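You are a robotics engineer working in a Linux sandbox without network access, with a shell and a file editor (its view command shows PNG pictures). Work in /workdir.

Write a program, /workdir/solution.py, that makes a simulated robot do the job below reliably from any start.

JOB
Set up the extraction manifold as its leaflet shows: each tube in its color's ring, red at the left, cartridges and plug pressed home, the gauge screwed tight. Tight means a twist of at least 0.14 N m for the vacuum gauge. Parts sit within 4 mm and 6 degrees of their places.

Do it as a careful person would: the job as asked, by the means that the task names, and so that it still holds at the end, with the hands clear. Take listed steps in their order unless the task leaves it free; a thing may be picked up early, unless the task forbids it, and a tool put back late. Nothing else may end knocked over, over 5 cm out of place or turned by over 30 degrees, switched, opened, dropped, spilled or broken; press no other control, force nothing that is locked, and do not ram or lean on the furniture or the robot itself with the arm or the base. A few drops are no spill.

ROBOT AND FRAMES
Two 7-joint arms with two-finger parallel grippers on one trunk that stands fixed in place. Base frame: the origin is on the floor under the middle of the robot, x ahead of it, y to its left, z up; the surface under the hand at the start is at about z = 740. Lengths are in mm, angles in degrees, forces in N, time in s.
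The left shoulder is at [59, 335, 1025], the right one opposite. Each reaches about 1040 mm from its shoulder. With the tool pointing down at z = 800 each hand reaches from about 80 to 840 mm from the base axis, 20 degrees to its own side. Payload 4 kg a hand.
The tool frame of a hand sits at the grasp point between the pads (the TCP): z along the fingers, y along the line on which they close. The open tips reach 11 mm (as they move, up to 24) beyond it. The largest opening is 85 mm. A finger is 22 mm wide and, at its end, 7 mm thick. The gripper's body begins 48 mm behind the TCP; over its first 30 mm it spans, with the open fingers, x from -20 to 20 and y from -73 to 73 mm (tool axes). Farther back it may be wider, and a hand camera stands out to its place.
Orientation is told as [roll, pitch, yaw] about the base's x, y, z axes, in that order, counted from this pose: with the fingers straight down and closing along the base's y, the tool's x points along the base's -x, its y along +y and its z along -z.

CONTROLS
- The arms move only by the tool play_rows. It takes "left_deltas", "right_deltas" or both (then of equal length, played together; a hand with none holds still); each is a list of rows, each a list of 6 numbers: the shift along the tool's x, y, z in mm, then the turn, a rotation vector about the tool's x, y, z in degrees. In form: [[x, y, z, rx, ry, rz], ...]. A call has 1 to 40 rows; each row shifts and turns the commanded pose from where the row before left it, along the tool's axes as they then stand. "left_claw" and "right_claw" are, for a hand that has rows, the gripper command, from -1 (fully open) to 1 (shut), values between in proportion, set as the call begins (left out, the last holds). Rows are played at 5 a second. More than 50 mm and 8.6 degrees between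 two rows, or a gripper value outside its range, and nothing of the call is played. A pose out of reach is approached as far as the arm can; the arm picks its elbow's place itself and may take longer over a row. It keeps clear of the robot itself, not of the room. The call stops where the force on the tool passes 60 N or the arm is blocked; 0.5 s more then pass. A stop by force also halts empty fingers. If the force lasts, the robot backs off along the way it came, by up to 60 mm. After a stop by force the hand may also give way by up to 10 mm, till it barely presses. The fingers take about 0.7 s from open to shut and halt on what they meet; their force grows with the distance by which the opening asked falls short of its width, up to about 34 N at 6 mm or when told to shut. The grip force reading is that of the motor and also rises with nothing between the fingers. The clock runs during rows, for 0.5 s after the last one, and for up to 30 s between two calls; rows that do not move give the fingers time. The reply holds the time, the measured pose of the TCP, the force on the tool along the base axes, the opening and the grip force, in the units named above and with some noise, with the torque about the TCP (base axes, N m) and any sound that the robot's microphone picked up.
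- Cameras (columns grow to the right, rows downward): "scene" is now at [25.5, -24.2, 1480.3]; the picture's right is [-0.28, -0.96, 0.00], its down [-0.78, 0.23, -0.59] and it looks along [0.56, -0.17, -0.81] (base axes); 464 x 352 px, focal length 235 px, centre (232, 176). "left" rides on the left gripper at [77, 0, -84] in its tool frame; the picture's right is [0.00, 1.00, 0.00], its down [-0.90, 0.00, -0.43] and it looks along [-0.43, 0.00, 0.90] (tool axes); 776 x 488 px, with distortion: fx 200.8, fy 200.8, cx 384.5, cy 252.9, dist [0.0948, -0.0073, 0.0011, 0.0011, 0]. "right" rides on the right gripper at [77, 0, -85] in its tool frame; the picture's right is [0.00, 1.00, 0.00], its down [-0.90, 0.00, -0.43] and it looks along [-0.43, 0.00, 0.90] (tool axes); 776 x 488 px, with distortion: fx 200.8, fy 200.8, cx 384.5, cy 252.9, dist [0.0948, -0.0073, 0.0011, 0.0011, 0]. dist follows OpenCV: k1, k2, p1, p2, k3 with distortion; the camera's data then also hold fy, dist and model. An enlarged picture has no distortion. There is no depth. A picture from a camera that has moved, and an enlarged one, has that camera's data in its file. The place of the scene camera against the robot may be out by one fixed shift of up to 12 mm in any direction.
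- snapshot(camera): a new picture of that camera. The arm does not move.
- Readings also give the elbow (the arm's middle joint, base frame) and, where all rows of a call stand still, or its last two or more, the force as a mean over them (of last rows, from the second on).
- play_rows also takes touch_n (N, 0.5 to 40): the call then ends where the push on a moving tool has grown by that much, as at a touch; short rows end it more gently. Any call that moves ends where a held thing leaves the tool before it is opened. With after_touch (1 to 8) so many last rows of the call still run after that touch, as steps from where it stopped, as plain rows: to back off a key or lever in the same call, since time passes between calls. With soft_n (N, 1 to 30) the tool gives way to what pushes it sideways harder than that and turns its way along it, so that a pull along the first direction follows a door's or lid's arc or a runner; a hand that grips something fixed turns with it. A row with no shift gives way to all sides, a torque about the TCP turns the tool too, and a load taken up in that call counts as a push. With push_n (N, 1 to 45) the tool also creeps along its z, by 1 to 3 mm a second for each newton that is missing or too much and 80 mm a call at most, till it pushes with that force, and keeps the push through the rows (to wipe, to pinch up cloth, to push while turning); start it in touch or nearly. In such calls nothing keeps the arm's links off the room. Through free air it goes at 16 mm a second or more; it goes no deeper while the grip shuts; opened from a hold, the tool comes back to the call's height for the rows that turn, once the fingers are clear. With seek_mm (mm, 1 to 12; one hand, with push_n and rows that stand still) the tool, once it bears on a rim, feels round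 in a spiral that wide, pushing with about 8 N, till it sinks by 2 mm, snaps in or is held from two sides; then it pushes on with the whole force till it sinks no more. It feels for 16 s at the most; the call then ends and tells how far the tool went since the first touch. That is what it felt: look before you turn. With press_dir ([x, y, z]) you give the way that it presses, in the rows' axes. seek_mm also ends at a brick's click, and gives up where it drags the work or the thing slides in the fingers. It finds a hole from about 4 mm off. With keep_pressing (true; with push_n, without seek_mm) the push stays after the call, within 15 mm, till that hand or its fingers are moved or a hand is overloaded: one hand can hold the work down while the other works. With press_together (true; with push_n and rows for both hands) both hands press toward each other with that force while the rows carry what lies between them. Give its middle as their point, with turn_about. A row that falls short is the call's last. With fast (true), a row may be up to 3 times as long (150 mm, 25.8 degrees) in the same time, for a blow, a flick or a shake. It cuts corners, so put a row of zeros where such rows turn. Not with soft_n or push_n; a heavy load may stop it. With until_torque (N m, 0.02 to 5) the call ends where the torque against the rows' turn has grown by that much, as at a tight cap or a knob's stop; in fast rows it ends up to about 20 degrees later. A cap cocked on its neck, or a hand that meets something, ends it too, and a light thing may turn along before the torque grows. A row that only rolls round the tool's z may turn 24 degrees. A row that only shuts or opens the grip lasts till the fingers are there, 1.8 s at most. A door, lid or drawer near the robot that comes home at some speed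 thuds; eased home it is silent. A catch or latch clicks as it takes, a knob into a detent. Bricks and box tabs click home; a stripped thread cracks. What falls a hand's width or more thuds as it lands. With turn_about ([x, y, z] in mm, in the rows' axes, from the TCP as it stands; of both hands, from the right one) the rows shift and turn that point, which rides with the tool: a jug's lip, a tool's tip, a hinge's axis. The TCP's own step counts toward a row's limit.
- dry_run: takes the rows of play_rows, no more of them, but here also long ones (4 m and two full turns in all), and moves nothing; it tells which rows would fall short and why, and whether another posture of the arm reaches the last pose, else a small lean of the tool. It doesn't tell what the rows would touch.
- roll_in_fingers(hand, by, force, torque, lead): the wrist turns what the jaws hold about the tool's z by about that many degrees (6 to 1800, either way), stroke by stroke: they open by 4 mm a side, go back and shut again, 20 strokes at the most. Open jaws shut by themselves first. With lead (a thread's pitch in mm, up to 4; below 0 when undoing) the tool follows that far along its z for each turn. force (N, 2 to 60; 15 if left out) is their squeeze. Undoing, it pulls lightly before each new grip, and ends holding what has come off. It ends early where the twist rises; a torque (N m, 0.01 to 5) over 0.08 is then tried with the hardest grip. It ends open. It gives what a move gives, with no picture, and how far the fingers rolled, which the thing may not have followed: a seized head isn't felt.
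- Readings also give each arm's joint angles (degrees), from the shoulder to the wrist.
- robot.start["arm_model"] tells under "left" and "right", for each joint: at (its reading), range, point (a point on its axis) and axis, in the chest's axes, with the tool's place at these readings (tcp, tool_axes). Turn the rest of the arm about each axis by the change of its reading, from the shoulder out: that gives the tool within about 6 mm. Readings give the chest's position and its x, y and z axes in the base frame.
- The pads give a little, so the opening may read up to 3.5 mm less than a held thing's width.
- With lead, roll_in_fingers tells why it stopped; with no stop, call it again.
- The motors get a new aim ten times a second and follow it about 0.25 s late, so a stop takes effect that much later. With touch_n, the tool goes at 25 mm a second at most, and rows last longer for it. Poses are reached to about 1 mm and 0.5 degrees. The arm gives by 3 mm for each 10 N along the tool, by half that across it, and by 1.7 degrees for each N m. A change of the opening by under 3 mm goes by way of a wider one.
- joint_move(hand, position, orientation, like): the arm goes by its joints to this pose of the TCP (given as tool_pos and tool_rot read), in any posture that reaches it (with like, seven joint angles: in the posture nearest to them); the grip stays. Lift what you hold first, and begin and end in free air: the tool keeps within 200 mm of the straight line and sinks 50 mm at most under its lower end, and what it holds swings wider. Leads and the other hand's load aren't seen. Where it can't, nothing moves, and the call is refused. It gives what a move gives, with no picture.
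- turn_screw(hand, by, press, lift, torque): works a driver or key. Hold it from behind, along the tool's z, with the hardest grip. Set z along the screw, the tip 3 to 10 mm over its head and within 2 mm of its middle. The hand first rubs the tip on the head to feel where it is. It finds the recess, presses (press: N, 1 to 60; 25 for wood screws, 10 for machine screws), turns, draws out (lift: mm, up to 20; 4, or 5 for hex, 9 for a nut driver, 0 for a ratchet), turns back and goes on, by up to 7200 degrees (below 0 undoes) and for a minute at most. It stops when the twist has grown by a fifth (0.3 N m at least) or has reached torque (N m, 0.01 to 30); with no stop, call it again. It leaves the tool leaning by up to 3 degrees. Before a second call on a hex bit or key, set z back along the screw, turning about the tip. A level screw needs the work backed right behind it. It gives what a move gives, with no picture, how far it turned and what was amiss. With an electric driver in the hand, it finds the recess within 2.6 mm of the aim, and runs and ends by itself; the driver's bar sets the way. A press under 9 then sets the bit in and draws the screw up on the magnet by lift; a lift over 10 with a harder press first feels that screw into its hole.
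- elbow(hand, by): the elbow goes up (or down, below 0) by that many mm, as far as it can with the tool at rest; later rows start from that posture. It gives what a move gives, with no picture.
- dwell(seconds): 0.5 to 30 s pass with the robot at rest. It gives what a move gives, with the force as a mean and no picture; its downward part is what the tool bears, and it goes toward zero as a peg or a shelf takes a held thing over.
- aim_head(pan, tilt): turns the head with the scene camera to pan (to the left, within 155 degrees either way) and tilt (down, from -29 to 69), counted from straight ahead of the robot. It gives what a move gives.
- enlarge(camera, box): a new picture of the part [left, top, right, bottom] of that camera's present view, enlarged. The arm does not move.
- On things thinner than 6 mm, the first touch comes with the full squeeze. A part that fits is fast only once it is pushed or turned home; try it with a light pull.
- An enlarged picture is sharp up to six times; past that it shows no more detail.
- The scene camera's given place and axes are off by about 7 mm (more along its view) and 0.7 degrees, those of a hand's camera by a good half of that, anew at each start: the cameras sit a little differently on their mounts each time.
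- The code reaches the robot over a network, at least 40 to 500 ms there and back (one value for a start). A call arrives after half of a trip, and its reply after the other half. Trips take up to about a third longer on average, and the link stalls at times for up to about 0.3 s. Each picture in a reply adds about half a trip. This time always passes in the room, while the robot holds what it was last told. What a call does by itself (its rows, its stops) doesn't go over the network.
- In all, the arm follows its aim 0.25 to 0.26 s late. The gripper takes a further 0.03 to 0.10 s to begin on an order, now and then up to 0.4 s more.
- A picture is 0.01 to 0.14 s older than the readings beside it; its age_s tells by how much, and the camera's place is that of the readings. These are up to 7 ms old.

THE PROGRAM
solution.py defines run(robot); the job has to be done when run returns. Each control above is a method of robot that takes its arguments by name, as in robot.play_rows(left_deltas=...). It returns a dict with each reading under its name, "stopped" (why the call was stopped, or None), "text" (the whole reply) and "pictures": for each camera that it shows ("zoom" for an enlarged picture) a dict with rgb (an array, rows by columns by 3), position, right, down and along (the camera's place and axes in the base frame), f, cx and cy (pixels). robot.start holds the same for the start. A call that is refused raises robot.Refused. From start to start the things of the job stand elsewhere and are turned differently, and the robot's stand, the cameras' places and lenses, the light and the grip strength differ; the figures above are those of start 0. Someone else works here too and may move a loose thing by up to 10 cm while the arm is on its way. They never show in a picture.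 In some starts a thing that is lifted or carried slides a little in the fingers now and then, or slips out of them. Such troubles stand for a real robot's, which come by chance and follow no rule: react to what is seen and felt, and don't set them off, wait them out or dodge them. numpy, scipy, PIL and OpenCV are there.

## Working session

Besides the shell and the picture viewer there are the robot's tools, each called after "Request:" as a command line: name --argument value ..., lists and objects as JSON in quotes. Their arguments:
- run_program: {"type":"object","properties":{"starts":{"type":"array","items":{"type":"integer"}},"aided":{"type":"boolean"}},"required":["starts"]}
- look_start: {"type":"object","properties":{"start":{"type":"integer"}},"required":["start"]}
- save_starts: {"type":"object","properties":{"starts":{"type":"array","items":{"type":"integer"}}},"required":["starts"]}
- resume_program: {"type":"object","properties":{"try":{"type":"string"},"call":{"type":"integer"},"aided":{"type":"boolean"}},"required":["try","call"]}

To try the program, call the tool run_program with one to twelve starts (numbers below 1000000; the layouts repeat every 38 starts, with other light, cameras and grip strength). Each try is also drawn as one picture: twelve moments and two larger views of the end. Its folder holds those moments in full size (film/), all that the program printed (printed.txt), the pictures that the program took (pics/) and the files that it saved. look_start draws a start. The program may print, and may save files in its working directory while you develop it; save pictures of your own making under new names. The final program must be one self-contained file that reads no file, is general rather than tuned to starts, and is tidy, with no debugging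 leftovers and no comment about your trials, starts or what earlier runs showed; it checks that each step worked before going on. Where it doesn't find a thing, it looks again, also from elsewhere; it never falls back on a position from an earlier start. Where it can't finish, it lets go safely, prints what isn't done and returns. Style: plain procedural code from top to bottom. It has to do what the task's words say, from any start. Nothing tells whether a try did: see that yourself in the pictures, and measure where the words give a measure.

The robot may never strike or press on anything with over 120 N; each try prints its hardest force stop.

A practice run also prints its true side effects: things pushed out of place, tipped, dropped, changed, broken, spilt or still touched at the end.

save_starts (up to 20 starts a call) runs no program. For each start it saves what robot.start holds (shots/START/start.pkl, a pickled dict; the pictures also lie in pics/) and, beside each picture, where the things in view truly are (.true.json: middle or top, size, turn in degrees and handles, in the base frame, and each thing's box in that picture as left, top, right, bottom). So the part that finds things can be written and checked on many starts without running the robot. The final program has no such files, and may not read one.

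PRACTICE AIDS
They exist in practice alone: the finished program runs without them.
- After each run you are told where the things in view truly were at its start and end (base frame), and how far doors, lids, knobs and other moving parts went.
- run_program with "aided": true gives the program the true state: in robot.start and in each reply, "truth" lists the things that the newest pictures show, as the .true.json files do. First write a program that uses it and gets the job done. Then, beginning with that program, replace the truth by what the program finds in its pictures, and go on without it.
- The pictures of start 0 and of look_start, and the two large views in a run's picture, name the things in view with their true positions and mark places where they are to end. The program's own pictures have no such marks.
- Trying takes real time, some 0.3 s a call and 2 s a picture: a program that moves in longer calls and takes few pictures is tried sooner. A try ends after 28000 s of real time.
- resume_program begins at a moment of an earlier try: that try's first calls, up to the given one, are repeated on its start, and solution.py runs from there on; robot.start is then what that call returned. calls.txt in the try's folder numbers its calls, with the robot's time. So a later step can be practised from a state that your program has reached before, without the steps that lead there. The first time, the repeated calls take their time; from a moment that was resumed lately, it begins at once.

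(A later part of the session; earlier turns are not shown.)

```bash
cd /workdir; cat src/70_job.py
```

```text
# ---------------------------------------------------------------- handling the parts

TIGHT = 0.19    # N m: the twist that the gauge needs, and a margin for the noise of the reading
PATIENCE = 14   # tries in a row that bring no part to its seat
STEPS = [["rack"], *[[name] for name in ROUND[:4]], ["lid"], list(ROUND[4:8]), ["plug"], ["gauge"]]


def close_look(hand, name):
    point, radius = (spot(things[name], z=40), 190) if name in LARGE else (middle(kind_of(name), things[name]), 105)
    return past_fingers(look(hand, point, radius))


def come_to(hand, name, tool, joints, opening):
    """Brings the open fingers round a thing, after a last look at it, and returns the tool's pose there."""
    park(other_than(hand))
    state["hand"] = hand
    travel(hand, tool @ shift(z=-BACK), joints)
    set_fingers(hand, opening)
    before = things[name]
    if track(name, [close_look(hand, name)]) > 4.5:
        raise lost(f"the {name} has moved")
    tool = things[name] @ inverse(before) @ tool
    if not glide(hand, tool @ shift(z=-20), touch_n=4)["stopped"]:
        glide(hand, tool, 2, touch_n=4)
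    miss = step_between(tool, tool_pose(hand))
    log("at", name, miss, reading(hand, "force"), "opening", opening)  # dev
    if norm(miss[:3]) > 3.5:
        back_off(hand)
        raise lost(f"the way to the {name} is blocked")
    if state["reply"]["stopped"]:
        glide(hand, tool_pose(hand) @ shift(z=-0.8))
    return tool


def back_off(hand):
    glide(hand, state["aim"][hand] @ shift(z=-25), 5)
    glide(hand, state["aim"][hand] @ shift(z=25 - BACK))


def take_hold(hand, name, width, opening):
    set_fingers(hand, 0)
    log("grip", reading(hand, "gripper_width"), reading(hand, "grasp_force"), reading(hand, "force"))  # dev
    if abs(reading(hand, "gripper_width") - width + 0.5) > 4:
        set_fingers(hand, max(opening, reading(hand, "gripper_width") + GAP))
        back_off(hand)
        if name in ROUND and not is_placed(name):
            state["missed"].append(things.pop(name))
        raise lost(f"the fingers did not get hold of the {name}")


def grasp(plan):
    name, hand, width = plan["name"], plan["hand"], plan["width"]
    log("PICK", name, hand, "cost %.1f" % plan["cost"], "w", width, "tilt %.0f" % (180 - tilt_of(plan["tool"])), "part", spot(things[name]), "pitch %.0f" % np.degrees(np.arctan2(*((inverse(plan["tool"]) @ things[name])[[0, 2], 2] * (1, -1)))))  # dev
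    opening = roomy_opening(name, plan["tool"], width)
    tool = come_to(hand, name, plan["tool"], plan["joints"], opening)
    take_hold(hand, name, width, opening)
    grip = inverse(tool @ nudge(step_between(tool, tool_pose(hand)) * (1, 0, 1, 0, 1, 0))) @ things[name]
    off_centre = spot(grip, z=KINDS[kind_of(name)].get("length", 0) / 2)[1]
    state.update(held=name, width=width, grip=shift(y=-off_centre) @ grip, misses=0)
    state["doubted"].discard(name)


def lift(height):
    """Raises the held thing straight up, and further while it is still among others."""
    hand = state["hand"]
    glide(hand, shift(z=height) @ state["aim"][hand], 6)
    corners = np.vstack(hulls(kind_of(state["held"])))
    if clearance(things[state["held"]], np.c_[corners, np.zeros(len(corners))]) < 6:
        glide(hand, shift(z=50) @ state["aim"][hand], 10)


def bring_over(place, joints, base, rise):
    """Brings the held thing over a place, by way of a look at its base and at the grip; returns the tool's goal."""
    name, hand = state["held"], state["hand"]
    park(other_than(hand))
    over = shift(z=rise) @ place @ inverse(state["grip"])
    target = spot(place, z=KINDS[kind_of(name)]["mouth"])
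    travel(hand, *plan_peek(hand, over, joints, target, 110 if name in LARGE else 45))
    eye, load = spot(tool_pose(hand) @ state["lens"][hand][1]), middle(kind_of(name), things[name])
    beside = side_views([load, target], [tool_pose(hand), over, place @ inverse(state["grip"])],
                        260 if name in LARGE else 170)
    view = look(hand, eye + 100 * unit(unit(load - eye) + unit(target - eye)), 110)
    slid = track_held([view, *beside], tool_pose(hand))
    things[name] = tool_pose(hand) @ state["grip"]
    if base:
        before = things[base]
        if track(base, [past_fingers(view), *beside]) > 5:
            raise Setback(f"the {base} has moved")
        place = things[base] @ inverse(before) @ place
    if slid is None and name not in state["doubted"]:
        state["doubted"].add(name)
        raise Setback(f"the {name} does not show in the fingers")
    if slid and slid > (14 if name in LARGE else 6):
        raise Setback(f"the {name} has slid in the fingers")
    tool = place @ inverse(state["grip"])
    glide(hand, shift(z=rise) @ tool)
    return tool


def short_of(tool):
    return spot(tool_pose(state["hand"]))[2] - spot(tool)[2]


def lower(tool, mouth):
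    """Lowers the held thing, slowly where it enters and where it lands, and says whether it has touched."""
    hand = state["hand"]
    if short_of(tool) < mouth + 14 or not glide(hand, shift(z=mouth + 12) @ tool, touch_n=4)["stopped"]:
        heights = np.r_[np.arange(mouth + 11, mouth - 5, -1.4), np.arange(mouth - 6, 5, -20), np.arange(5, -5, -1.2)]
        heights = heights[(heights == np.minimum.accumulate(heights)) & (heights > -5) & (heights < short_of(tool))]
        follow(hand, shift(z=heights) @ tool, touch_n=2.5)
    log("lowered %.1f" % short_of(tool), "off", (spot(tool_pose(hand)) - spot(tool))[:2], reading(hand, "force"), bool(state["reply"]["stopped"]))  # dev
    return bool(state["reply"]["stopped"])


def press(tool, force):
    """Presses the held thing down till it bears with this force, but no further than the arm gives at its seat."""
    follow(state["hand"], shift(z=np.arange(short_of(tool) - 0.7, -0.5 * force, -0.7)) @ tool, touch_n=force)
    log("pressed %.1f" % short_of(tool), reading(state["hand"], "force"), bool(state["reply"]["stopped"]))  # dev


def seek_hole(tool):
    """Feels round on the rim on which the held thing stands; returns the tool's goal over where it has come to be."""
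    hand = state["hand"]
    play(hand, np.zeros((10, 6)), push_n=9, seek_mm=3, press_dir=(-tool_pose(hand)[2, :3]).tolist())
    log("sought %.1f" % short_of(tool), (spot(tool_pose(hand)) - spot(tool))[:2], reading(hand, "force"))  # dev
    if reading(hand, "force")[2] > 3:
        glide(hand, shift(z=0.2 * reading(hand, "force")[2]) @ state["aim"][hand])
    return shift(z=-short_of(tool)) @ tool_pose(hand)


def feel_in(tool, mouth, slack):
    """Lowers the held thing into a hole. It yields to a push from the side; from a flat rim it tries all round."""
    hand = state["hand"]
    offset, centre, deepest = np.zeros(3), np.zeros(3), np.inf
    for heading in yaw_of(tool_pose(hand)) + np.resize([0, 180, 90, 270, 45, 225, 135, 315], 13):
        lower(shift(*offset) @ tool, mouth)
        if not slack <= short_of(tool) < mouth + 6:
            break
        if short_of(tool) < deepest - 2:
            centre, deepest = offset, short_of(tool)
        push, stride = reading(hand, "force") * (1, 1, 0), 2.2 if deepest > mouth - 2.5 else 1.3
        offset = offset + 1.3 * unit(push) if norm(push) > 1.4 else centre + spot(turn("z", heading), stride)
        glide(hand, shift(z=8) @ state["aim"][hand], 4)
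    return short_of(tool) < slack


def thread_in(tool, mouth, slack):
    """Lowers the held thing into a shallow port; where it may have landed on the rim, feels for the hole."""
    if not lower(tool, mouth) or short_of(tool) > mouth + 5:
        return False
    landing = short_of(tool)
    return landing > -4 and (landing < slack or -4 < short_of(seek_hole(tool)) < max(slack, landing - 2))


def snap_in(tool, mouth, slack):
    """Lowers the held thing into its port and presses till it snaps; on the rim, it feels for the hole."""
    state["heard"] = ""
    if lower(tool, mouth) and -4 < short_of(tool) < mouth + 5 or "snap" in state["heard"]:
        press(tool, 12)
        if "snap" not in state["heard"] and short_of(tool) > slack + 1:
            tool = seek_hole(tool)
        if "snap" not in state["heard"] and -slack - 0.5 < short_of(tool) < mouth - 1:
            press(tool, 17)
    note(state["robot"].dwell(seconds=0.5))
    return "snap" in state["heard"]


def mean_load(hand):
    """The force on a hand at rest and the torque, as means of several readings."""
    loads = []
    for _ in range(6):
        note(state["robot"].dwell(seconds=0.5))
        loads.append((reading(hand, "force"), reading(hand, "torque")))
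    return np.mean(loads, 0)


def sticks_in_lid():
    """Whether the held cartridge, raised a little, takes the lid along; if so, both are set back."""
    hand, tool = state["hand"], tool_pose(state["hand"])
    glide(hand, shift(z=7) @ tool, 2)
    weight = -mean_load(hand)[0][2]
    log("weight %.2f" % weight)  # dev
    if weight > 0.8:
        glide(hand, shift(z=-2) @ tool, 1, touch_n=4)
    return weight > 0.8


def let_go(pose):
    name, hand = state["held"], state["hand"]
    state["held"], things[name] = None, pose
    set_fingers(hand, roomy_opening(name, tool_pose(hand), state["width"]))
    back_off(hand)


def confirm(name):
    """Looks whether a thing that has been let go sits in its seat."""
    kind, seat, view = kind_of(name), things[name], close_look(state["hand"], name)
    pose = fit(kind, seat, [view], np.array([3, 3, 2, 1.5, 1.5, 2] if name in LARGE else [0.7, 0.7, 1, 1, 1, 0.1]))
    score, seen = match(kind, pose, [view])
    log("confirm", name, "%.2f %.2f" % (score, seen), step_between(seat, pose), view["number"])  # dev
    note_fit(view, name, pose)  # dev
    if score < 0.65 or seat_under(name, pose) is None:
        raise lost(f"the {name} may not sit in its place")
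    note_seated(name, shift(*spot(pose)[:2], spot(seat)[2]) @ turn("z", yaw_of(pose)) if name in LARGE else seat)


def seat_held():
    """Puts the held thing into a free seat; returns False if this grip reaches none."""
    name = state["held"]
    kind, seats = KINDS[kind_of(name)], free_seats(name)
    k, joints = plan_put(seats, kind["rise"])
    if k is None:
        return False
    tool = bring_over(seats[k], joints, kind["base"], kind["rise"])
    put_in = snap_in if kind_of(name) in SNAPPING else thread_in if name == "gauge" else feel_in
    home = put_in(tool, kind["mouth"], kind["slack"])
    if not home and not (kind["base"] == "lid" and sticks_in_lid()):
        lift(max(kind["rise"] - short_of(tool), 10))
        state["misses"] += 1
        raise Setback(f"the {name} does not go in")
    let_go(tool @ state["grip"] if home else things[name])
    if put_in is snap_in:
        note_seated(name, things[name])
        state["fixed"].update([name] * home)
    else:
        confirm(name)
    return True


def press_home(name):
    """Takes a fresh grip on a part that stands in its port, and presses it down as far as it goes."""
    plan = plan_pick(name, free_seats(name), 0)
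    if plan["cost"] == np.inf:
        raise lost(f"no grip reaches the {name}")
    grasp(plan)
    press(shift(z=-KINDS[kind_of(name)]["mouth"]) @ tool_pose(plan["hand"]), 17)
    borne = state["reply"]["stopped"] or reading(plan["hand"], "force")[2] > 12
    let_go(things[name])
    if not borne:
        raise lost(f"the {name} does not sit in its port")
    note_seated(name, things[name])
    state["fixed"].add(name)


def set_down(places, onward):
    """Puts the held thing down to wait."""
    name = state["held"]
    base = "holder" if "tube" in name and "holder" in things else None
    k, joints = plan_put(places, 60, onward)
    if k is None and name in ROUND:
        base, (places, falls) = None, makeshift_places(name)
        k, joints = plan_put(places, 60, falls / 3)
    if k is None:
        raise Setback(f"there is no room to put the {name} down")
    tool = bring_over(places[k], joints, base, 100 if base else 60)
    if not (feel_in(tool, 27, 6) if base else feel_in(tool, 10, 16)):
        lift(60)
        raise lost(f"something is in the way of the {name}")
    let_go(settled(kind_of(name), tool @ state["grip"]) if name in ROUND else tool @ state["grip"])


def leaning_on(name):
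    """A loose round part that rests on this thing, or None."""
    for other in ROUND:
        if name in LARGE and other in things and not is_placed(other) and tilt_of(things[other]) > 15:
            balls = spine(kind_of(other))
            points = carry(inverse(things[name]) @ things[other], balls[:, :3])
            if ((gap_to(KINDS[name]["solids"], points) < balls[:, 3] + 2.5) & (points[:, 2] > 24)).any():
                return other
    return None


def choose_pick(names):
    """The pick that takes one of some like things to its seat, or else to where it can be gripped better."""
    other = leaning_on(names[0])
    if other:
        plan = plan_pick(other, spun(kind_of(other), resting_places(other)), 60)
        if plan["cost"] < np.inf:
            return plan
    plan = min((plan_pick(name, free_seats(name), KINDS[kind_of(name)]["rise"]) for name in names), key=cost_of)
    for name in names:
        if plan["cost"] == np.inf:
            places, onward = waiting_places(name)
            plan = plan_pick(name, places, 60, onward)
    if plan["cost"] == np.inf:
        raise lost(f"no grip reaches the {kind_of(names[0])}")
    return plan


def advance(names):
    """Takes one of some like things a step further."""
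    known = [name for name in names if name in things]
    if not known or "tank" not in things:
        raise lost(f"the {'tank' if known else kind_of(names[0])} is not in sight")
    if not state["held"]:
        if any(map(is_placed, known)):
            return press_home(next(filter(is_placed, known)))
        grasp(choose_pick(known))
        lift(45)
    name = state["held"]
    if name not in names:
        set_down(spun(kind_of(name), resting_places(name)), 0)
    elif state["misses"] >= 3 or not seat_held():
        set_down(*waiting_places(name))


def twist_on(hand, point):
    """The torque about the upright through a point."""
    force, torque = mean_load(hand)
    return torque[2] + np.cross((spot(tool_pose(hand)) - point) / 1000, force)[2]


def plan_strokes():
    """The hand, its pose where a stroke on the gauge begins, the joints behind that, and the stroke's angle."""
    heading, pitch = grid(np.arange(0, 360, 10), (0, -8, 8, -16, 16, -26, 26))
    centre = shift(*spot(things["gauge"], z=27)) @ turn("z", yaw_of(things["tank"]))
    tools = centre @ turn("z", heading) @ turn("y", pitch) @ FINGERS_DOWN @ shift(z=4 - finger_reach(40))
    room = crowding("gauge", tools, np.full(len(tools), 48 - GAP), 0).reshape(36, -1)
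    plans = []
    for hand, angle in itertools.product(HANDS, (60, 40, 20)):
        turned = [centre @ turn("z", -angle * part) @ inverse(centre) @ tools for part in (0.5, 1)]
        joints, costs = solve_arm(hand, np.stack([tools @ shift(z=-BACK), tools, *turned], 1))
        costs += np.max([np.roll(room, k, 0) for k in range(angle // 10 + 1)], 0).ravel()
        costs += (pitch / 12) ** 2 + 160 / angle + 0.5 * (hand != state["hand"])
        plans.append((costs.min(), hand, tools[costs.argmin()], joints[costs.argmin(), 0], angle))
    cost, *plan = min(plans, key=lambda plan: plan[0])
    log("STROKES cost %.1f" % cost, plan[0], plan[3], "tilt %.0f" % (180 - tilt_of(plan[1])))  # dev
    if cost == np.inf:
        raise lost("no hand can turn the gauge")
    return plan


def tighten():
    """Screws the gauge in, stroke by stroke; once it is snug, in small steps till the twist is measured as tight."""
    hand, tool, joints, angle = plan_strokes()
    tool = come_to(hand, "gauge", tool, joints, 48)
    axis = shift(*spot(things["gauge"]))
    tool, twists, screwed, snug = inverse(axis) @ tool, [0.0], 0, False

    def stroke(degrees):
        return axis @ shift(z=-min((screwed + degrees) * 0.004, 4.2)) @ turn("z", -degrees) @ tool

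    def give_way():
        axis[:3, 3] += reading(hand, "force") * (0.08, 0.08, 0.15)

    while screwed < 1800 and state["tight"] is None:
        take_hold(hand, "gauge", 40, 48)
        state["fixed"].add("gauge")
        give_way()
        turned = 0
        if not snug:
            snug = follow(hand, [stroke(k * angle / 10) for k in range(1, 11)], until_torque=0.13)["stopped"]
            turned = -yaw_of(tool_pose(hand) @ inverse(tool))
            log("stroke", reading(hand, "force"), reading(hand, "torque").round(2).tolist(), spot(tool_pose(hand)) - spot(stroke(turned)))  # dev
            if snug:
                axis[:3, 3] += spot(tool_pose(hand)) - spot(stroke(turned))
            give_way()
        while snug and turned < angle - 2 and state["tight"] is None:
            turned += 3
            glide(hand, stroke(turned))
            twists.append(twist_on(hand, spot(axis)))
            log("twist %.0f %.3f" % (screwed + turned, twists[-1]), reading(hand, "force"))  # dev
            give_way()
            snug = max(twists[-2:]) > 0.05 or len(twists) % 4
            if twists[-1] >= TIGHT or min(twists[-8:]) >= 0.16:
                state["tight"] = twists[-1]
        set_fingers(hand, 48)
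        screwed += turned
        if state["tight"] is None:
            glide(hand, stroke(0))
    back_off(hand)
    state["stale"] = True
    if state["tight"] is None:
        state["fixed"].discard("gauge")
        raise Setback("the gauge's thread does not take")


def leave():
    """Puts down whatever is still held, and takes both hands out of the way."""
    for _ in range(3):
        try:
            if state["held"]:
                set_down(spun(kind_of(state["held"]), resting_places(state["held"])), 0)
            for hand in (state["hand"], *HANDS):
                park(hand)
            return
        except Setback:
            state["attempt"] += 1
    if state["held"]:
        glide(state["hand"], shift(z=-350) @ tool_pose(state["hand"]), touch_n=3)
        let_go(things[state["held"]])


def begin(robot):
    things.clear()
    things["leaflet"] = shift(900, 500, TABLE) @ turn("y", -60)
    state.update(robot=robot, reply=robot.start, held=None, hand="right", placed={}, fixed=set(), missed=[],
                 doubted=set(), stale=True, calibrated=False, heard="", attempt=0, tight=None,
                 chance=np.random.default_rng(0))
    state["calls"] = 0  # dev
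    state["aim"] = {hand: tool_pose(hand) for hand in HANDS}
    state["mount"] = {hand: np.eye(4) for hand in HANDS}
    state["lens"] = {}
    for hand in HANDS:
        lens = robot.start["pictures"][hand]
        state["lens"][hand] = (lens, inverse(tool_pose(hand)) @ new_view(hand, lens)["camera"])
    learn_arms(robot.start)


def run(robot):
    begin(robot)
    most_placed = 0
    while state["attempt"] < PATIENCE:
        try:
            if state["stale"]:
                survey()
            steps = [[name for name in names if not is_done(name)] for names in STEPS]
            if any(steps):
                state["tight"] = state["tight"] if is_placed("gauge") else None
                advance(next(names for names in steps if names))
            elif state["tight"] is None:
                tighten()
            else:
                break
        except Setback as setback:
            print(f"Trying again: {setback}.")
            log("SETBACK", setback)  # dev
        state["attempt"] += 1
        if len(state["placed"]) > most_placed:
            most_placed, state["attempt"] = len(state["placed"]), 0
            state["doubted"].clear()
    leave()
    undone = [f"the {name} in its place" for names in STEPS for name in names if not is_done(name)]
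    undone += ["the gauge screwed tight"] * (state["tight"] is None)
    if undone:
        print("Not done:", ", ".join(undone) + ".")
    else:
        print(f"The manifold is set up; the gauge is tight at {state['tight']:.2f} N m.")
```

```bash
cd /workdir; cat src/30_vision.py
```

```text
# ---------------------------------------------------------------- seeing

FLAT = np.array([50, 50, 0.05, 0.02, 0.02, 20])     # the freedom of a thing that stays at its height and tilt
LOOSE = np.array([50, 50, 50, 30, 30, 30])


def shade_maps(rgb):
    """One map for each shade, white-balanced on the greys, scaled so that a clear edge is a step of about 1."""
    image = cv2.GaussianBlur(rgb.astype(np.float32), (0, 0), 0.8) + 10
    for spread in (0.3, 0.12):
        tints = (image / image.mean(2, keepdims=True))[::4, ::4]
        greys = tints[np.ptp(tints, axis=2) < spread]
        if len(greys) > 100:
            image /= np.median(greys, axis=0)
    light = image.mean(2)
    chroma = (image - light[..., None]) / (light[..., None] + 25)
    maps = []
    for rgb in HUES.values():
        hue = unit(np.array(rgb) - np.mean(rgb))
        maps.append(np.maximum(chroma @ hue - 1.5 * np.abs(chroma @ np.cross(hue, unit(np.ones(3)))), 0) / 0.15)
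    glass = cv2.GaussianBlur(chroma[..., 1] - chroma[..., 0], (0, 0), 1.0) / 0.04
    light = np.log(light) / 0.2
    busy = cv2.GaussianBlur(np.tanh(20 * np.hypot(*np.gradient(light))), (0, 0), 0.8)
    return np.array([*maps, light, -light, glass, busy], np.float32)


def new_view(hand, picture):
    camera = shift(*picture["position"])
    camera[:3, :3] = Rotation.from_matrix(np.array([picture[k] for k in ("right", "down", "along")]).T).as_matrix()
    return {"hand": hand, "camera": camera, "f": picture["f"], "centre": np.array([picture["cx"], picture["cy"]]) - 0.5,
            "maps": shade_maps(picture["rgb"]), "hidden": np.zeros(picture["rgb"].shape[:2], np.uint8), "spots": {}}


def camera_of(view):
    return view["camera"] @ state["mount"][view["hand"]]


def project(view, points):
    """Pixels of points, their depth, and whether they are in the picture."""
    local = (points - spot(camera_of(view))) @ camera_of(view)[:3, :3]
    depth = np.maximum(local[..., 2], 1)
    pixels = local[..., :2] / depth[..., None] * view["f"] + view["centre"]
    inside = (depth > 30) & (pixels > 3).all(-1) & (pixels < np.array(view["maps"].shape[:0:-1]) - 4).all(-1)
    return pixels, depth, inside


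def covered(view, bodies):
    """The view without what lies behind these convex bodies, each given by its points."""
    hidden = view["hidden"].copy()
    for points in bodies:
        cv2.fillConvexPoly(hidden, cv2.convexHull(project(view, points)[0].clip(-5000, 5000).astype(np.int32)), 1)
    return view | {"hidden": cv2.dilate(hidden, np.ones((7, 7), np.uint8))}


def trace(outline, pose, view):
    """An outline as a view would show it: points, pixels, pixel normals, pixels per mm, and two masks."""
    x, y, z, radius, angle, spun, upright = outline.T[:7]
    eye = spot(inverse(pose) @ camera_of(view))[..., None, :]
    angle = angle + spun * np.arctan2(eye[..., 1] - y, eye[..., 0] - x)
    radial = np.stack([np.cos(angle), np.sin(angle), 0 * angle], -1)
    local = outline[:, :3] + radius[:, None] * radial
    out, face, back = (outline[:, k, None] * radial + outline[:, k + 1, None] * UP for k in (7, 9, 11))
    sight = unit(eye - local)
    across = np.cross(np.where(upright[:, None] > 0, UP, np.cross(UP, radial)), sight)
    facing = (dot(face, sight) > outline[:, 13]) & (dot(back, sight) <= 0) & (norm(across) > 0.3)
    across = across * np.sign(dot(across, out))[..., None] @ np.swapaxes(pose[..., :3, :3], -1, -2)
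    points = carry(pose, local)
    pixels, depth, inside = project(view, points)
    column, row = np.moveaxis((pixels * inside[..., None]).astype(int), -1, 0)
    shown = facing & inside & (view["hidden"][row, column] == 0)
    return points, pixels, unit(across @ camera_of(view)[:3, :2]), view["f"] / depth, facing, shown


def rough_match(outline, poses, view, reach=2.5):
    """For each pose, the share of the outline that lies within `reach` of a fitting edge, and the share in view."""
    _, pixels, normals, scale, facing, shown = trace(outline, poses, view)
    ends = np.rint(pixels + np.multiply.outer([-reach, reach], normals * scale[..., None])).astype(int)
    height, width = view["maps"].shape[1:]
    rows, columns = ends[..., 1].clip(0, height - 1), ends[..., 0].clip(0, width - 1)
    inner, outer = view["maps"][outline[:, 14].astype(int), rows, columns]
    count = np.maximum(facing.sum(-1), 1)
    return (np.clip(inner - outer, -0.5, 1) * shown).sum(-1) / count, shown.sum(-1) / count


def find_edges(outline, pose, view, reach):
    """The edges of the picture that lie within `reach` mm of an outline."""
    points, pixels, normals, scale, facing, shown = trace(outline, pose, view)
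    pixels, normals, shade = pixels[shown], normals[shown], outline[shown, 14]
    span = np.maximum(reach * scale[shown], 2.5)
    offsets = span[:, None] * np.linspace(-1, 1, 21)

    def level(gap):
        at = pixels[:, None] + (offsets + gap)[..., None] * normals[:, None]
        return map_coordinates(view["maps"], [shade[:, None] + 0 * offsets, at[..., 1], at[..., 0]],
                               order=1, mode="nearest")

    gap = np.clip(0.5 * scale[shown], 1.2, 2.5)[:, None]
    fall = level(-gap) - level(gap)
    crests = fall[:, 1:-1] * (fall[:, 1:-1] >= np.maximum(fall[:, :-2], fall[:, 2:]))
    best = (np.sqrt(np.maximum(crests, 0)) * np.exp(-0.7 * np.linspace(-0.9, 0.9, 19) ** 2)).argmax(1) + 1
    before, peak, after = (fall[np.arange(len(best)), best + k] for k in (-1, 0, 1))
    fine = np.clip(0.5 * (before - after) / np.minimum(before - 2 * peak + after, -1e-6), -1, 1)
    offset = (best + fine - 10) / 10 * span
    weight = np.clip(peak / 0.6, 0, 1) * (peak >= np.maximum(before, after))
    return {"local": carry(inverse(pose), points[shown]), "pixels": pixels + offset[:, None] * normals,
            "normals": normals, "weight": weight, "share": shown.sum() / max(facing.sum(), 1),
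            "hits": weight * np.exp(-(offset / np.maximum(scale[shown], 1.0) / 1.2) ** 2)}


def match(kind, pose, views):
    """How well the views bear out this pose (about 1 for a clear sight), and in how many views' worth the thing is."""
    edges = [find_edges(KINDS[kind]["outline"], pose, view, 2.0) for view in views]
    hits = sum(e["share"] * e["hits"].mean() for e in edges if e["share"])
    seen = sum(e["share"] for e in edges)
    return hits / max(seen, 0.3) / KINDS[kind]["clear"], seen


def edge_equations(edges, pose, pivot, view, reach):
    """Weighted pixel errors of the edges, and how they change as the thing moves about `pivot` or the camera moves."""
    camera = camera_of(view)
    points = carry(pose, edges["local"])
    pixels, depth, _ = project(view, points)
    error = dot(edges["pixels"] - pixels, edges["normals"])
    slant = -dot(edges["normals"], pixels - view["centre"]) / view["f"]
    pull = np.c_[edges["normals"], slant] * (view["f"] / depth)[:, None] @ camera[:3, :3].T
    noise = np.maximum(0.25 * view["f"] / depth, 0.5)
    weight = edges["weight"] / noise / np.sqrt(1 + (error / (0.8 * reach * noise)) ** 2) ** 1.5
    by_thing, by_camera = (np.c_[pull @ axes[:3, :3], np.radians(np.cross(points - spot(axes), pull)) @ axes[:3, :3]]
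                           for axes in (pivot, camera))
    return error * weight, by_thing * weight[:, None], -by_camera * weight[:, None]


def fit(kind, pose, views, freedom, reaches=(4, 2.5, 1.5, 1), pivot=None):
    """Moves a pose onto the views' edges. `freedom` is the doubt in mm and degrees along and about a pivot's axes."""
    pivot = shift(*middle(kind, pose)) if pivot is None else pivot
    rest, step = inverse(pivot) @ pose, np.zeros(6)
    stiffness = np.diag(1 / np.square(freedom))
    for reach in reaches:
        found = [(find_edges(KINDS[kind]["outline"], pose, view, reach), view) for view in views]
        for _ in range(3):
            parts = [edge_equations(e, pose, pivot @ shift(*step[:3]), view, reach) for e, view in found]
            errors, slopes = (np.concatenate([part[k] for part in parts]) for k in (0, 1))
            step += np.linalg.solve(slopes.T @ slopes + stiffness, slopes.T @ errors - stiffness @ step)
            pose = pivot @ nudge(step) @ rest
    return pose


def end_for_end(kind, pose, views):
    """The pose of a round part, or, if it lies and the views prefer that, the one turned about its mark."""
    if not 45 < tilt_of(pose) < 135:
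        return pose
    mark = shift(z=KINDS[kind]["marks"][0][2])
    turned = fit(kind, pose @ mark @ turn("y", 180) @ inverse(mark), views, np.array([2, 2, 2, 5, 5, 5]))
    return turned if match(kind, turned, views)[0] > match(kind, pose, views)[0] + 0.03 else pose


def spot_map(view, shade, size):
    """How much each pixel looks like the middle of a patch of this shade and size."""
    if (shade, size) not in view["spots"]:
        sigma = size * view["f"] / (spot(view["camera"])[2] - TABLE - 20)
        image = cv2.resize(view["maps"][SHADES.index(shade)], None, fx=0.5, fy=0.5, interpolation=cv2.INTER_AREA)
        view["spots"][shade, size] = (cv2.GaussianBlur(image, (0, 0), sigma / 2)
                                      - cv2.GaussianBlur(image, (0, 0), sigma * 1.2))
    return view["spots"][shade, size]


def spot_rays(view, shade, size, most):
    """The rays to the strongest patches on the bench, each scaled to fall by 1."""
    image = spot_map(view, shade, size)
    rows, columns = np.nonzero((image >= cv2.dilate(image, np.ones((7, 7)))) & (image > 0.05))
    pixels = np.c_[columns, rows][np.argsort(-image[rows, columns])] * 2 + 0.5
    rays = np.c_[(pixels - view["centre"]) / view["f"], np.ones(len(pixels))] @ camera_of(view)[:3, :3].T
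    rays = rays[rays[:, 2] < -0.2]
    rays = rays / -rays[:, 2:]
    eye = spot(camera_of(view))
    return rays[on_bench(eye + rays * (eye[2] - TABLE - 40))][:most]


def on_bench(points):
    ahead = carry(inverse(things["leaflet"]), points)
    before_leaflet = (ahead[..., 2] > 2) | (ahead[..., 1] > 210)
    return (points[..., 0] > 220) & (np.abs(points[..., 1] + 80) < 620) & before_leaflet


def distinct(poses, scores, most, apart):
    """Numbers of the best poses, no two of which put the origin and the tips of their axes within `apart`."""
    tips = carry(poses, np.vstack([np.zeros(3), 50 * np.eye(3)]))
    picked, scores = [], scores.copy()
    while len(picked) < most and len(scores) and scores.max() > 0:
        picked.append(scores.argmax())
        scores[norm(tips - tips[picked[-1]]).max(1) < apart] = 0
    return picked


def search_flat(kind, view, freedom):
    """The best pose in one view for a thing that stands on the table, and how well it matches."""
    outline, eye = KINDS[kind]["outline"], spot(camera_of(view))
    poses = []
    for shade, size, anchor in KINDS[kind]["marks"]:
        points = eye + spot_rays(view, shade, size, 7) * (eye[2] - TABLE - anchor[2])
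        poses.append(shift(*points.T)[:, None] @ turn("z", np.arange(0, 360, 3)) @ shift(*-np.array(anchor)))
    poses = np.concatenate(poses).reshape(-1, 4, 4)
    poses = poses[np.argsort(-rough_match(outline[::5], poses, view, 3.5)[0])[:300]]
    fits = [fit(kind, pose, [view], freedom, (6, 4, 2.5, 1.5))
            for pose in poses[distinct(poses, rough_match(outline, poses, view, 3.0)[0], 4, 8)]]
    scores = [np.prod(match(kind, pose, [view])) for pose in fits]
    return (fits[np.argmax(scores)], max(scores)) if fits else (None, 0)


def search_large(kind, views, freedom=FLAT):
    """The pose on the table that most views agree on, and those views, each with the pose that it shows."""
    found = [(*search_flat(kind, view, freedom), view) for view in views]
    found = [item for item in found if item[1] > 0.3]
    if not found:
        return None, []
    support = [own + sum(score for other, score, _ in found if norm(spot(other) - spot(pose)) < 25)
               for pose, own, _ in found]
    best, agreeing = found[np.argmax(support)][0], []
    for pose, _, view in found:
        pose = pose @ turn("z", 180 * (kind == "lid" and pose[:3, 0] @ best[:3, 0] < 0))
        if norm(spot(pose) - spot(best)) < 25 and pose[:3, 0] @ best[:3, 0] > 0.99:
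            agreeing.append((view, pose))
    return shift(*spot(best)[:2], TABLE) @ turn("z", yaw_of(best)), agreeing


def resting_guesses(kind, view):
    """The likeliest poses on the table for each patch that may belong to a round part: (score, pose, ray)."""
    tilt, heading = np.concatenate([grid([tilt], np.arange(0, 360, step)) for tilt, step in (
        (0, 360), (14, 60), (32, 24), (52, 15), (70, 12), (88, 8), (105, 15), (180, 360))], 1)
    attitudes = turn("z", heading) @ turn("y", tilt)
    axes, eye = attitudes[:, :3, 2], spot(camera_of(view))
    guesses = []
    for shade, size, height, radius, most in KINDS[kind]["marks"]:
        for ray in spot_rays(view, shade, size, most):
            marks = axes * height + radius * unit(axes * (axes @ ray)[:, None] - ray)
            falls = eye[2] - TABLE + lowest_point(kind, attitudes) - marks[:, 2]
            poses = shift(*(eye + falls[:, None] * ray - marks).T) @ attitudes
            scores = rough_match(KINDS[kind]["outline"][::2], poses, view, 2.5)[0]
            guesses += [(scores[k], poses[k], ray) for k in distinct(poses, scores, 3, 30)]
    return guesses


def search_round(kind, views):
    """Poses of a round part in any attitude that the views agree on, the best first."""
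    guesses = sorted((guess for view in views for guess in resting_guesses(kind, view)), key=lambda g: -g[0])[:90]
    if not guesses:
        return []
    lifts = np.arange(0, 50, 3.5)
    poses = np.array([shift(*np.outer(-ray, lifts)) @ pose for _, pose, ray in guesses])
    hits, seen = np.sum([rough_match(KINDS[kind]["outline"], poses, view, 3.0) for view in views], axis=0)
    poses, scores = poses.reshape(-1, 4, 4), (hits / (seen + 0.7) - lifts / 1000).ravel()
    fits = []
    for pose in poses[distinct(poses, scores, 24, 14)]:
        near = [view for view in views if project(view, middle(kind, pose))[2]]
        pose = end_for_end(kind, fit(kind, pose, near, LOOSE, (4, 2.5, 1.5)), near) if near else pose
        score, seen = match(kind, pose, near)
        if lowest_point(kind, pose) > TABLE - 3 and seen > 1.2 and on_bench(middle(kind, pose)):
            fits.append((score * seen / (seen + 0.3) - 0.1 * (tilt_of(pose) > 120) + 0.1 * in_socket(pose), pose))
    log("search", kind, [(round(float(score), 2), middle(kind, pose).round().tolist()) for score, pose in sorted(fits, key=lambda item: -item[0])[:6]])  # dev
    fits = [(score - 0.3 * sum(norm(spot(pose) - spot(other)) < 10 for other in state["missed"]), pose)
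            for score, pose in fits if score > 0.55]
    return [pose for _, pose in sorted(fits, key=lambda item: -item[0])]


def in_socket(pose):
    foot = carry(inverse(things.get("holder", np.eye(4))), [spot(pose)])[0]
    return tilt_of(pose) < 10 and norm(foot - np.c_[WIDE_SOCKETS, np.full(8, 5)]).min() < 5


def search_leaflet(views):
    """The leaflet leans back behind the work: first its foot, then its sides."""
    x, yaw = grid(np.arange(650, 950, 2.5), np.arange(-10, 10.1, 0.7))
    poses = shift(x, -150, TABLE + 4.5) @ turn("z", yaw) @ turn("y", -60)
    scores = sum(rough_match(frame("light", 0, 0, 260, 0, "first", 12), poses, view)[0] for view in views)
    if scores.max() > 1:
        poses = poses[scores.argmax()] @ shift(y=np.arange(-250, 300, 2))
        scores = sum(rough_match(frame("light", 0, 200, 210, 0, "long", 10), poses, view)[0] for view in views)
        things["leaflet"] = poses[scores.argmax() if scores.max() > 0.7 else -1]


def calibrate(views):
    """Finds the large things in every view, fits their places and the cameras' mounts together, and says if it could."""
    poses, sightings = {}, []
    for kind in LARGE:
        best, agreeing = search_large(kind, views, FLAT + [0, 0, 8, 0.5, 0.5, 0])
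        for view, pose in agreeing:
            poses[kind] = best
            sightings.append((kind, view, find_edges(KINDS[kind]["outline"], pose, view, 1.5)))
    names = [*HANDS, *poses]
    stiffness = np.diag(1 / np.r_[np.tile([6, 6, 6, 0.6, 0.6, 0.6], 2), np.tile(FLAT, len(poses))] ** 2)
    for reach in (30, 10, 3, 1.5, 1.5, 1, 1):
        if reach < 3:
            sightings = [(kind, view, find_edges(KINDS[kind]["outline"], poses[kind], view, reach))
                         for kind, view, _ in sightings]
        normal, gain = stiffness.copy(), np.zeros(len(stiffness))
        gain[:12] = -stiffness[:12, :12] @ np.concatenate([step_between(np.eye(4), state["mount"][h]) for h in HANDS])
        for kind, view, edges in sightings:
            errors, by_thing, by_camera = edge_equations(edges, poses[kind], poses[kind], view, reach)
            slopes = np.zeros((len(errors), len(names), 6))
            slopes[:, names.index(kind)], slopes[:, names.index(view["hand"])] = by_thing, by_camera
            slopes = slopes.reshape(len(errors), len(gain))
            normal += slopes.T @ slopes
            gain += slopes.T @ errors
        for name, step in zip(names, np.linalg.solve(normal, gain).reshape(-1, 6)):
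            if name in HANDS:
                state["mount"][name] = state["mount"][name] @ nudge(step)
            else:
                poses[name] = poses[name] @ shift(*step[:2]) @ turn("z", step[5])
    things.update(poses)
    return len(poses) > 1


def relocate(name, pose):
    """Notes a thing's new pose; what has been put into it goes along."""
    things[name] = pose
    if is_placed(name):
        note_seated(name, pose)
    for other, seat in state["placed"].items():
        if KINDS[kind_of(other)]["base"] == name:
            relocate(other, pose @ seat)


def settled(kind, pose):
    """A round part's pose with its y axis level; one that stands on a flat end stands straight."""
    axis = pose[:3, 2]
    if kind != "cartridge" and abs(axis[2]) > np.cos(np.radians(6)):
        axis = UP * np.sign(axis[2])
    return along(middle(kind, pose), axis) @ shift(*-middle(kind, np.eye(4)))


def note_seated(name, pose):
    """Notes that a thing sits in its seat at this pose; the lid shuts the rack and the tubes in."""
    things[name] = pose
    state["placed"][name] = inverse(things[KINDS[kind_of(name)]["base"]]) @ pose
    if name == "lid":
        state["fixed"].update(("rack", *ROUND[:4]))


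def unplace(name):
    """Notes that a thing, and so all that was put into it, is no longer in its seat."""
    if is_placed(name):
        del state["placed"][name]
        state["fixed"].discard(name)
        for other in [other for other in state["placed"] if KINDS[kind_of(other)]["base"] == name]:
            unplace(other)


def without_riders(name, pose, views):
    """The views without what the things in their seats would hide of a large thing at this pose."""
    riders = [other for other in state["placed"] if other not in (name, "rack") and not under_lid(other)]
    change = pose @ inverse(things.get(name, pose))
    bodies = [carry(change @ things[other], hull) for other in riders for hull in hulls(kind_of(other))]
    return [covered(view, bodies) for view in views] if name in LARGE else views


def find_again(name, views):
    """The pose of a thing near where it was, or of a large one anywhere on the table; None if no view shows it."""
    def fitted(guess, freedom):
        bare = without_riders(name, guess, views)
        pose = fit(kind_of(name), guess, bare, freedom)
        pose = end_for_end(kind_of(name), pose, views) if name in ROUND else pose
        return pose, *match(kind_of(name), pose, bare)

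    freedoms = [LOOSE] if name in ROUND else [FLAT] if name in ("tank", "holder") else [FLAT, LOOSE]
    fits = [fitted(things[name], freedom) for freedom in freedoms if name in things]
    if name in LARGE and all(score < 0.8 for _, score, _ in fits):
        elsewhere = search_large(kind_of(name), views)[0]
        fits += [] if elsewhere is None else [fitted(elsewhere, FLAT)]
    log("refresh", name, np.round([item[1:] for item in fits], 2).tolist())  # dev
    least = (0.45, 0.5) if name in LARGE or is_placed(name) else (0.65, 1.2)
    clear = [(score - 0.08 * (tilt_of(pose) > 0.2), pose) for pose, score, seen in fits
             if score > least[0] and seen > least[1]]
    if clear:
        return max(clear, key=lambda item: item[0])[1]
    unrefuted = any(seen < 0.4 or score > 0.65 for _, score, seen in fits[:1])
    return things[name] if state["held"] and name in things and unrefuted else None


def refresh(views):
    """Brings what can move, and whether it is in its seat, up to date. Returns the things that no view shows."""
    wanted = [name for name in LARGE + ROUND if name != state["held"]]
    for name in (name for name in wanted if name not in state["fixed"]):
        pose = find_again(name, views)
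        if pose is not None: log("   ", spot(pose), "tilt %.1f" % tilt_of(pose), spot(pose) - spot(things.get(name, pose)), is_placed(name), seat_under(name, pose) is not None)  # dev
        if pose is None or seat_under(name, pose) is None:
            unplace(name)
        if pose is None:
            things.pop(name, None)
        elif name in LARGE or not is_placed(name):
            relocate(name, pose if name in LARGE else settled(kind_of(name), pose))
            note_if_seated(name)
    for kind, names in itertools.groupby([name for name in wanted if name in ROUND and name not in things], kind_of):
        names = list(names)
        for pose in search_round(kind, views):
            room = clearance(pose, np.r_[middle(kind, np.eye(4)), 0][None])
            if names and room > (1 if kind == "plug" else 3) and clearance(pose, spine(kind), LARGE) > -6:
                things[names[0]] = settled(kind, pose)
                note_if_seated(names.pop(0))
    return [name for name in wanted if name not in things]


def note_if_seated(name):
    seat = seat_under(name, things[name])
    if seat is not None and not is_placed(name):
        note_seated(name, things[name] if name in LARGE else seat)


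def track(name, views):
    """Fits a thing anew to close views and returns how far it has moved. One that is gone must be searched for."""
    kind, views = kind_of(name), without_riders(name, things[name], views)
    pose = fit(kind, things[name], views, np.array([4, 4, 0.1, 0.05, 0.05, 4]))
    score, seen = max(match(kind, pose, [view]) for view in views)
    moved = norm(middle(kind, pose) - middle(kind, things[name]))
    log("track", name, np.round([match(kind, pose, [view]) for view in views], 2).tolist(), middle(kind, pose) - middle(kind, things[name]), views[-1]["number"])  # dev
    for view in views: note_fit(view, name, pose)  # dev
    if score > 0.62:
        relocate(name, pose)
        return moved
    if name in state["doubted"] and (seen < 0.3 or score > 0.4):
        return 0
    state["doubted"].add(name)
    raise lost(f"the {name} is not where it was")


def lost(reason):
    state["stale"] = True
    return Setback(reason)


def track_held(views, tool):
    """Measures how the held thing sits in the fingers and returns how far its ends have slid; None if not seen."""
    kind = "held " + kind_of(state["held"])
    outline, before, pads = KINDS[kind]["outline"], tool @ state["grip"], tool @ shift(z=15)
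    x, z, pitch = grid(np.arange(-14, 15, 2), np.arange(-18, 22, 3), np.arange(-36, 37, 3))
    poses = pads @ shift(x, 0, z) @ turn("y", pitch) @ inverse(pads) @ before
    scores = sum(rough_match(outline[::2], poses, view, 1.5)[0] for view in views) - (abs(x) + abs(z)) / 400
    guesses = [np.argmax(scores - 9 * (abs(pitch - near) > 5)) for near in range(-36, 37, 9)]
    fits = [fit(kind, pose, views, np.array([2, 0.5, 2, 1, 3, 1]), (2.5, 1.5, 1, 1), pads)
            for pose in (before, *poses[guesses])]
    ends = np.vstack(hulls(kind))
    slides = np.array([norm(carry(pose, ends) - carry(before, ends)).max() for pose in fits])
    evidence = np.array([sum(weight * (find_edges(outline, pose, view, 2.0)["hits"] - 0.2).sum()
                             for view, weight in zip(views, (0.5, 1))) for pose in fits])
    oddness = np.array([norm(step_between(before, pose)) for pose in fits])
    best = np.argmax(evidence - np.minimum(oddness / 1.5, 6) - slides / 15)
    log("held", kind, np.round([match(kind, fits[best], [view]) for view in views], 2).tolist(), evidence.round().astype(int), best, step_between(pads, fits[best] @ inverse(before) @ pads), views[-1]["number"])  # dev
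    for view in views: note_fit(view, state["held"], fits[best])  # dev
    if max(match(kind, fits[best], [view])[0] for view in views) < 0.4:
        return None
    state["grip"] = inverse(tool) @ fits[best]
    return slides[best]
```

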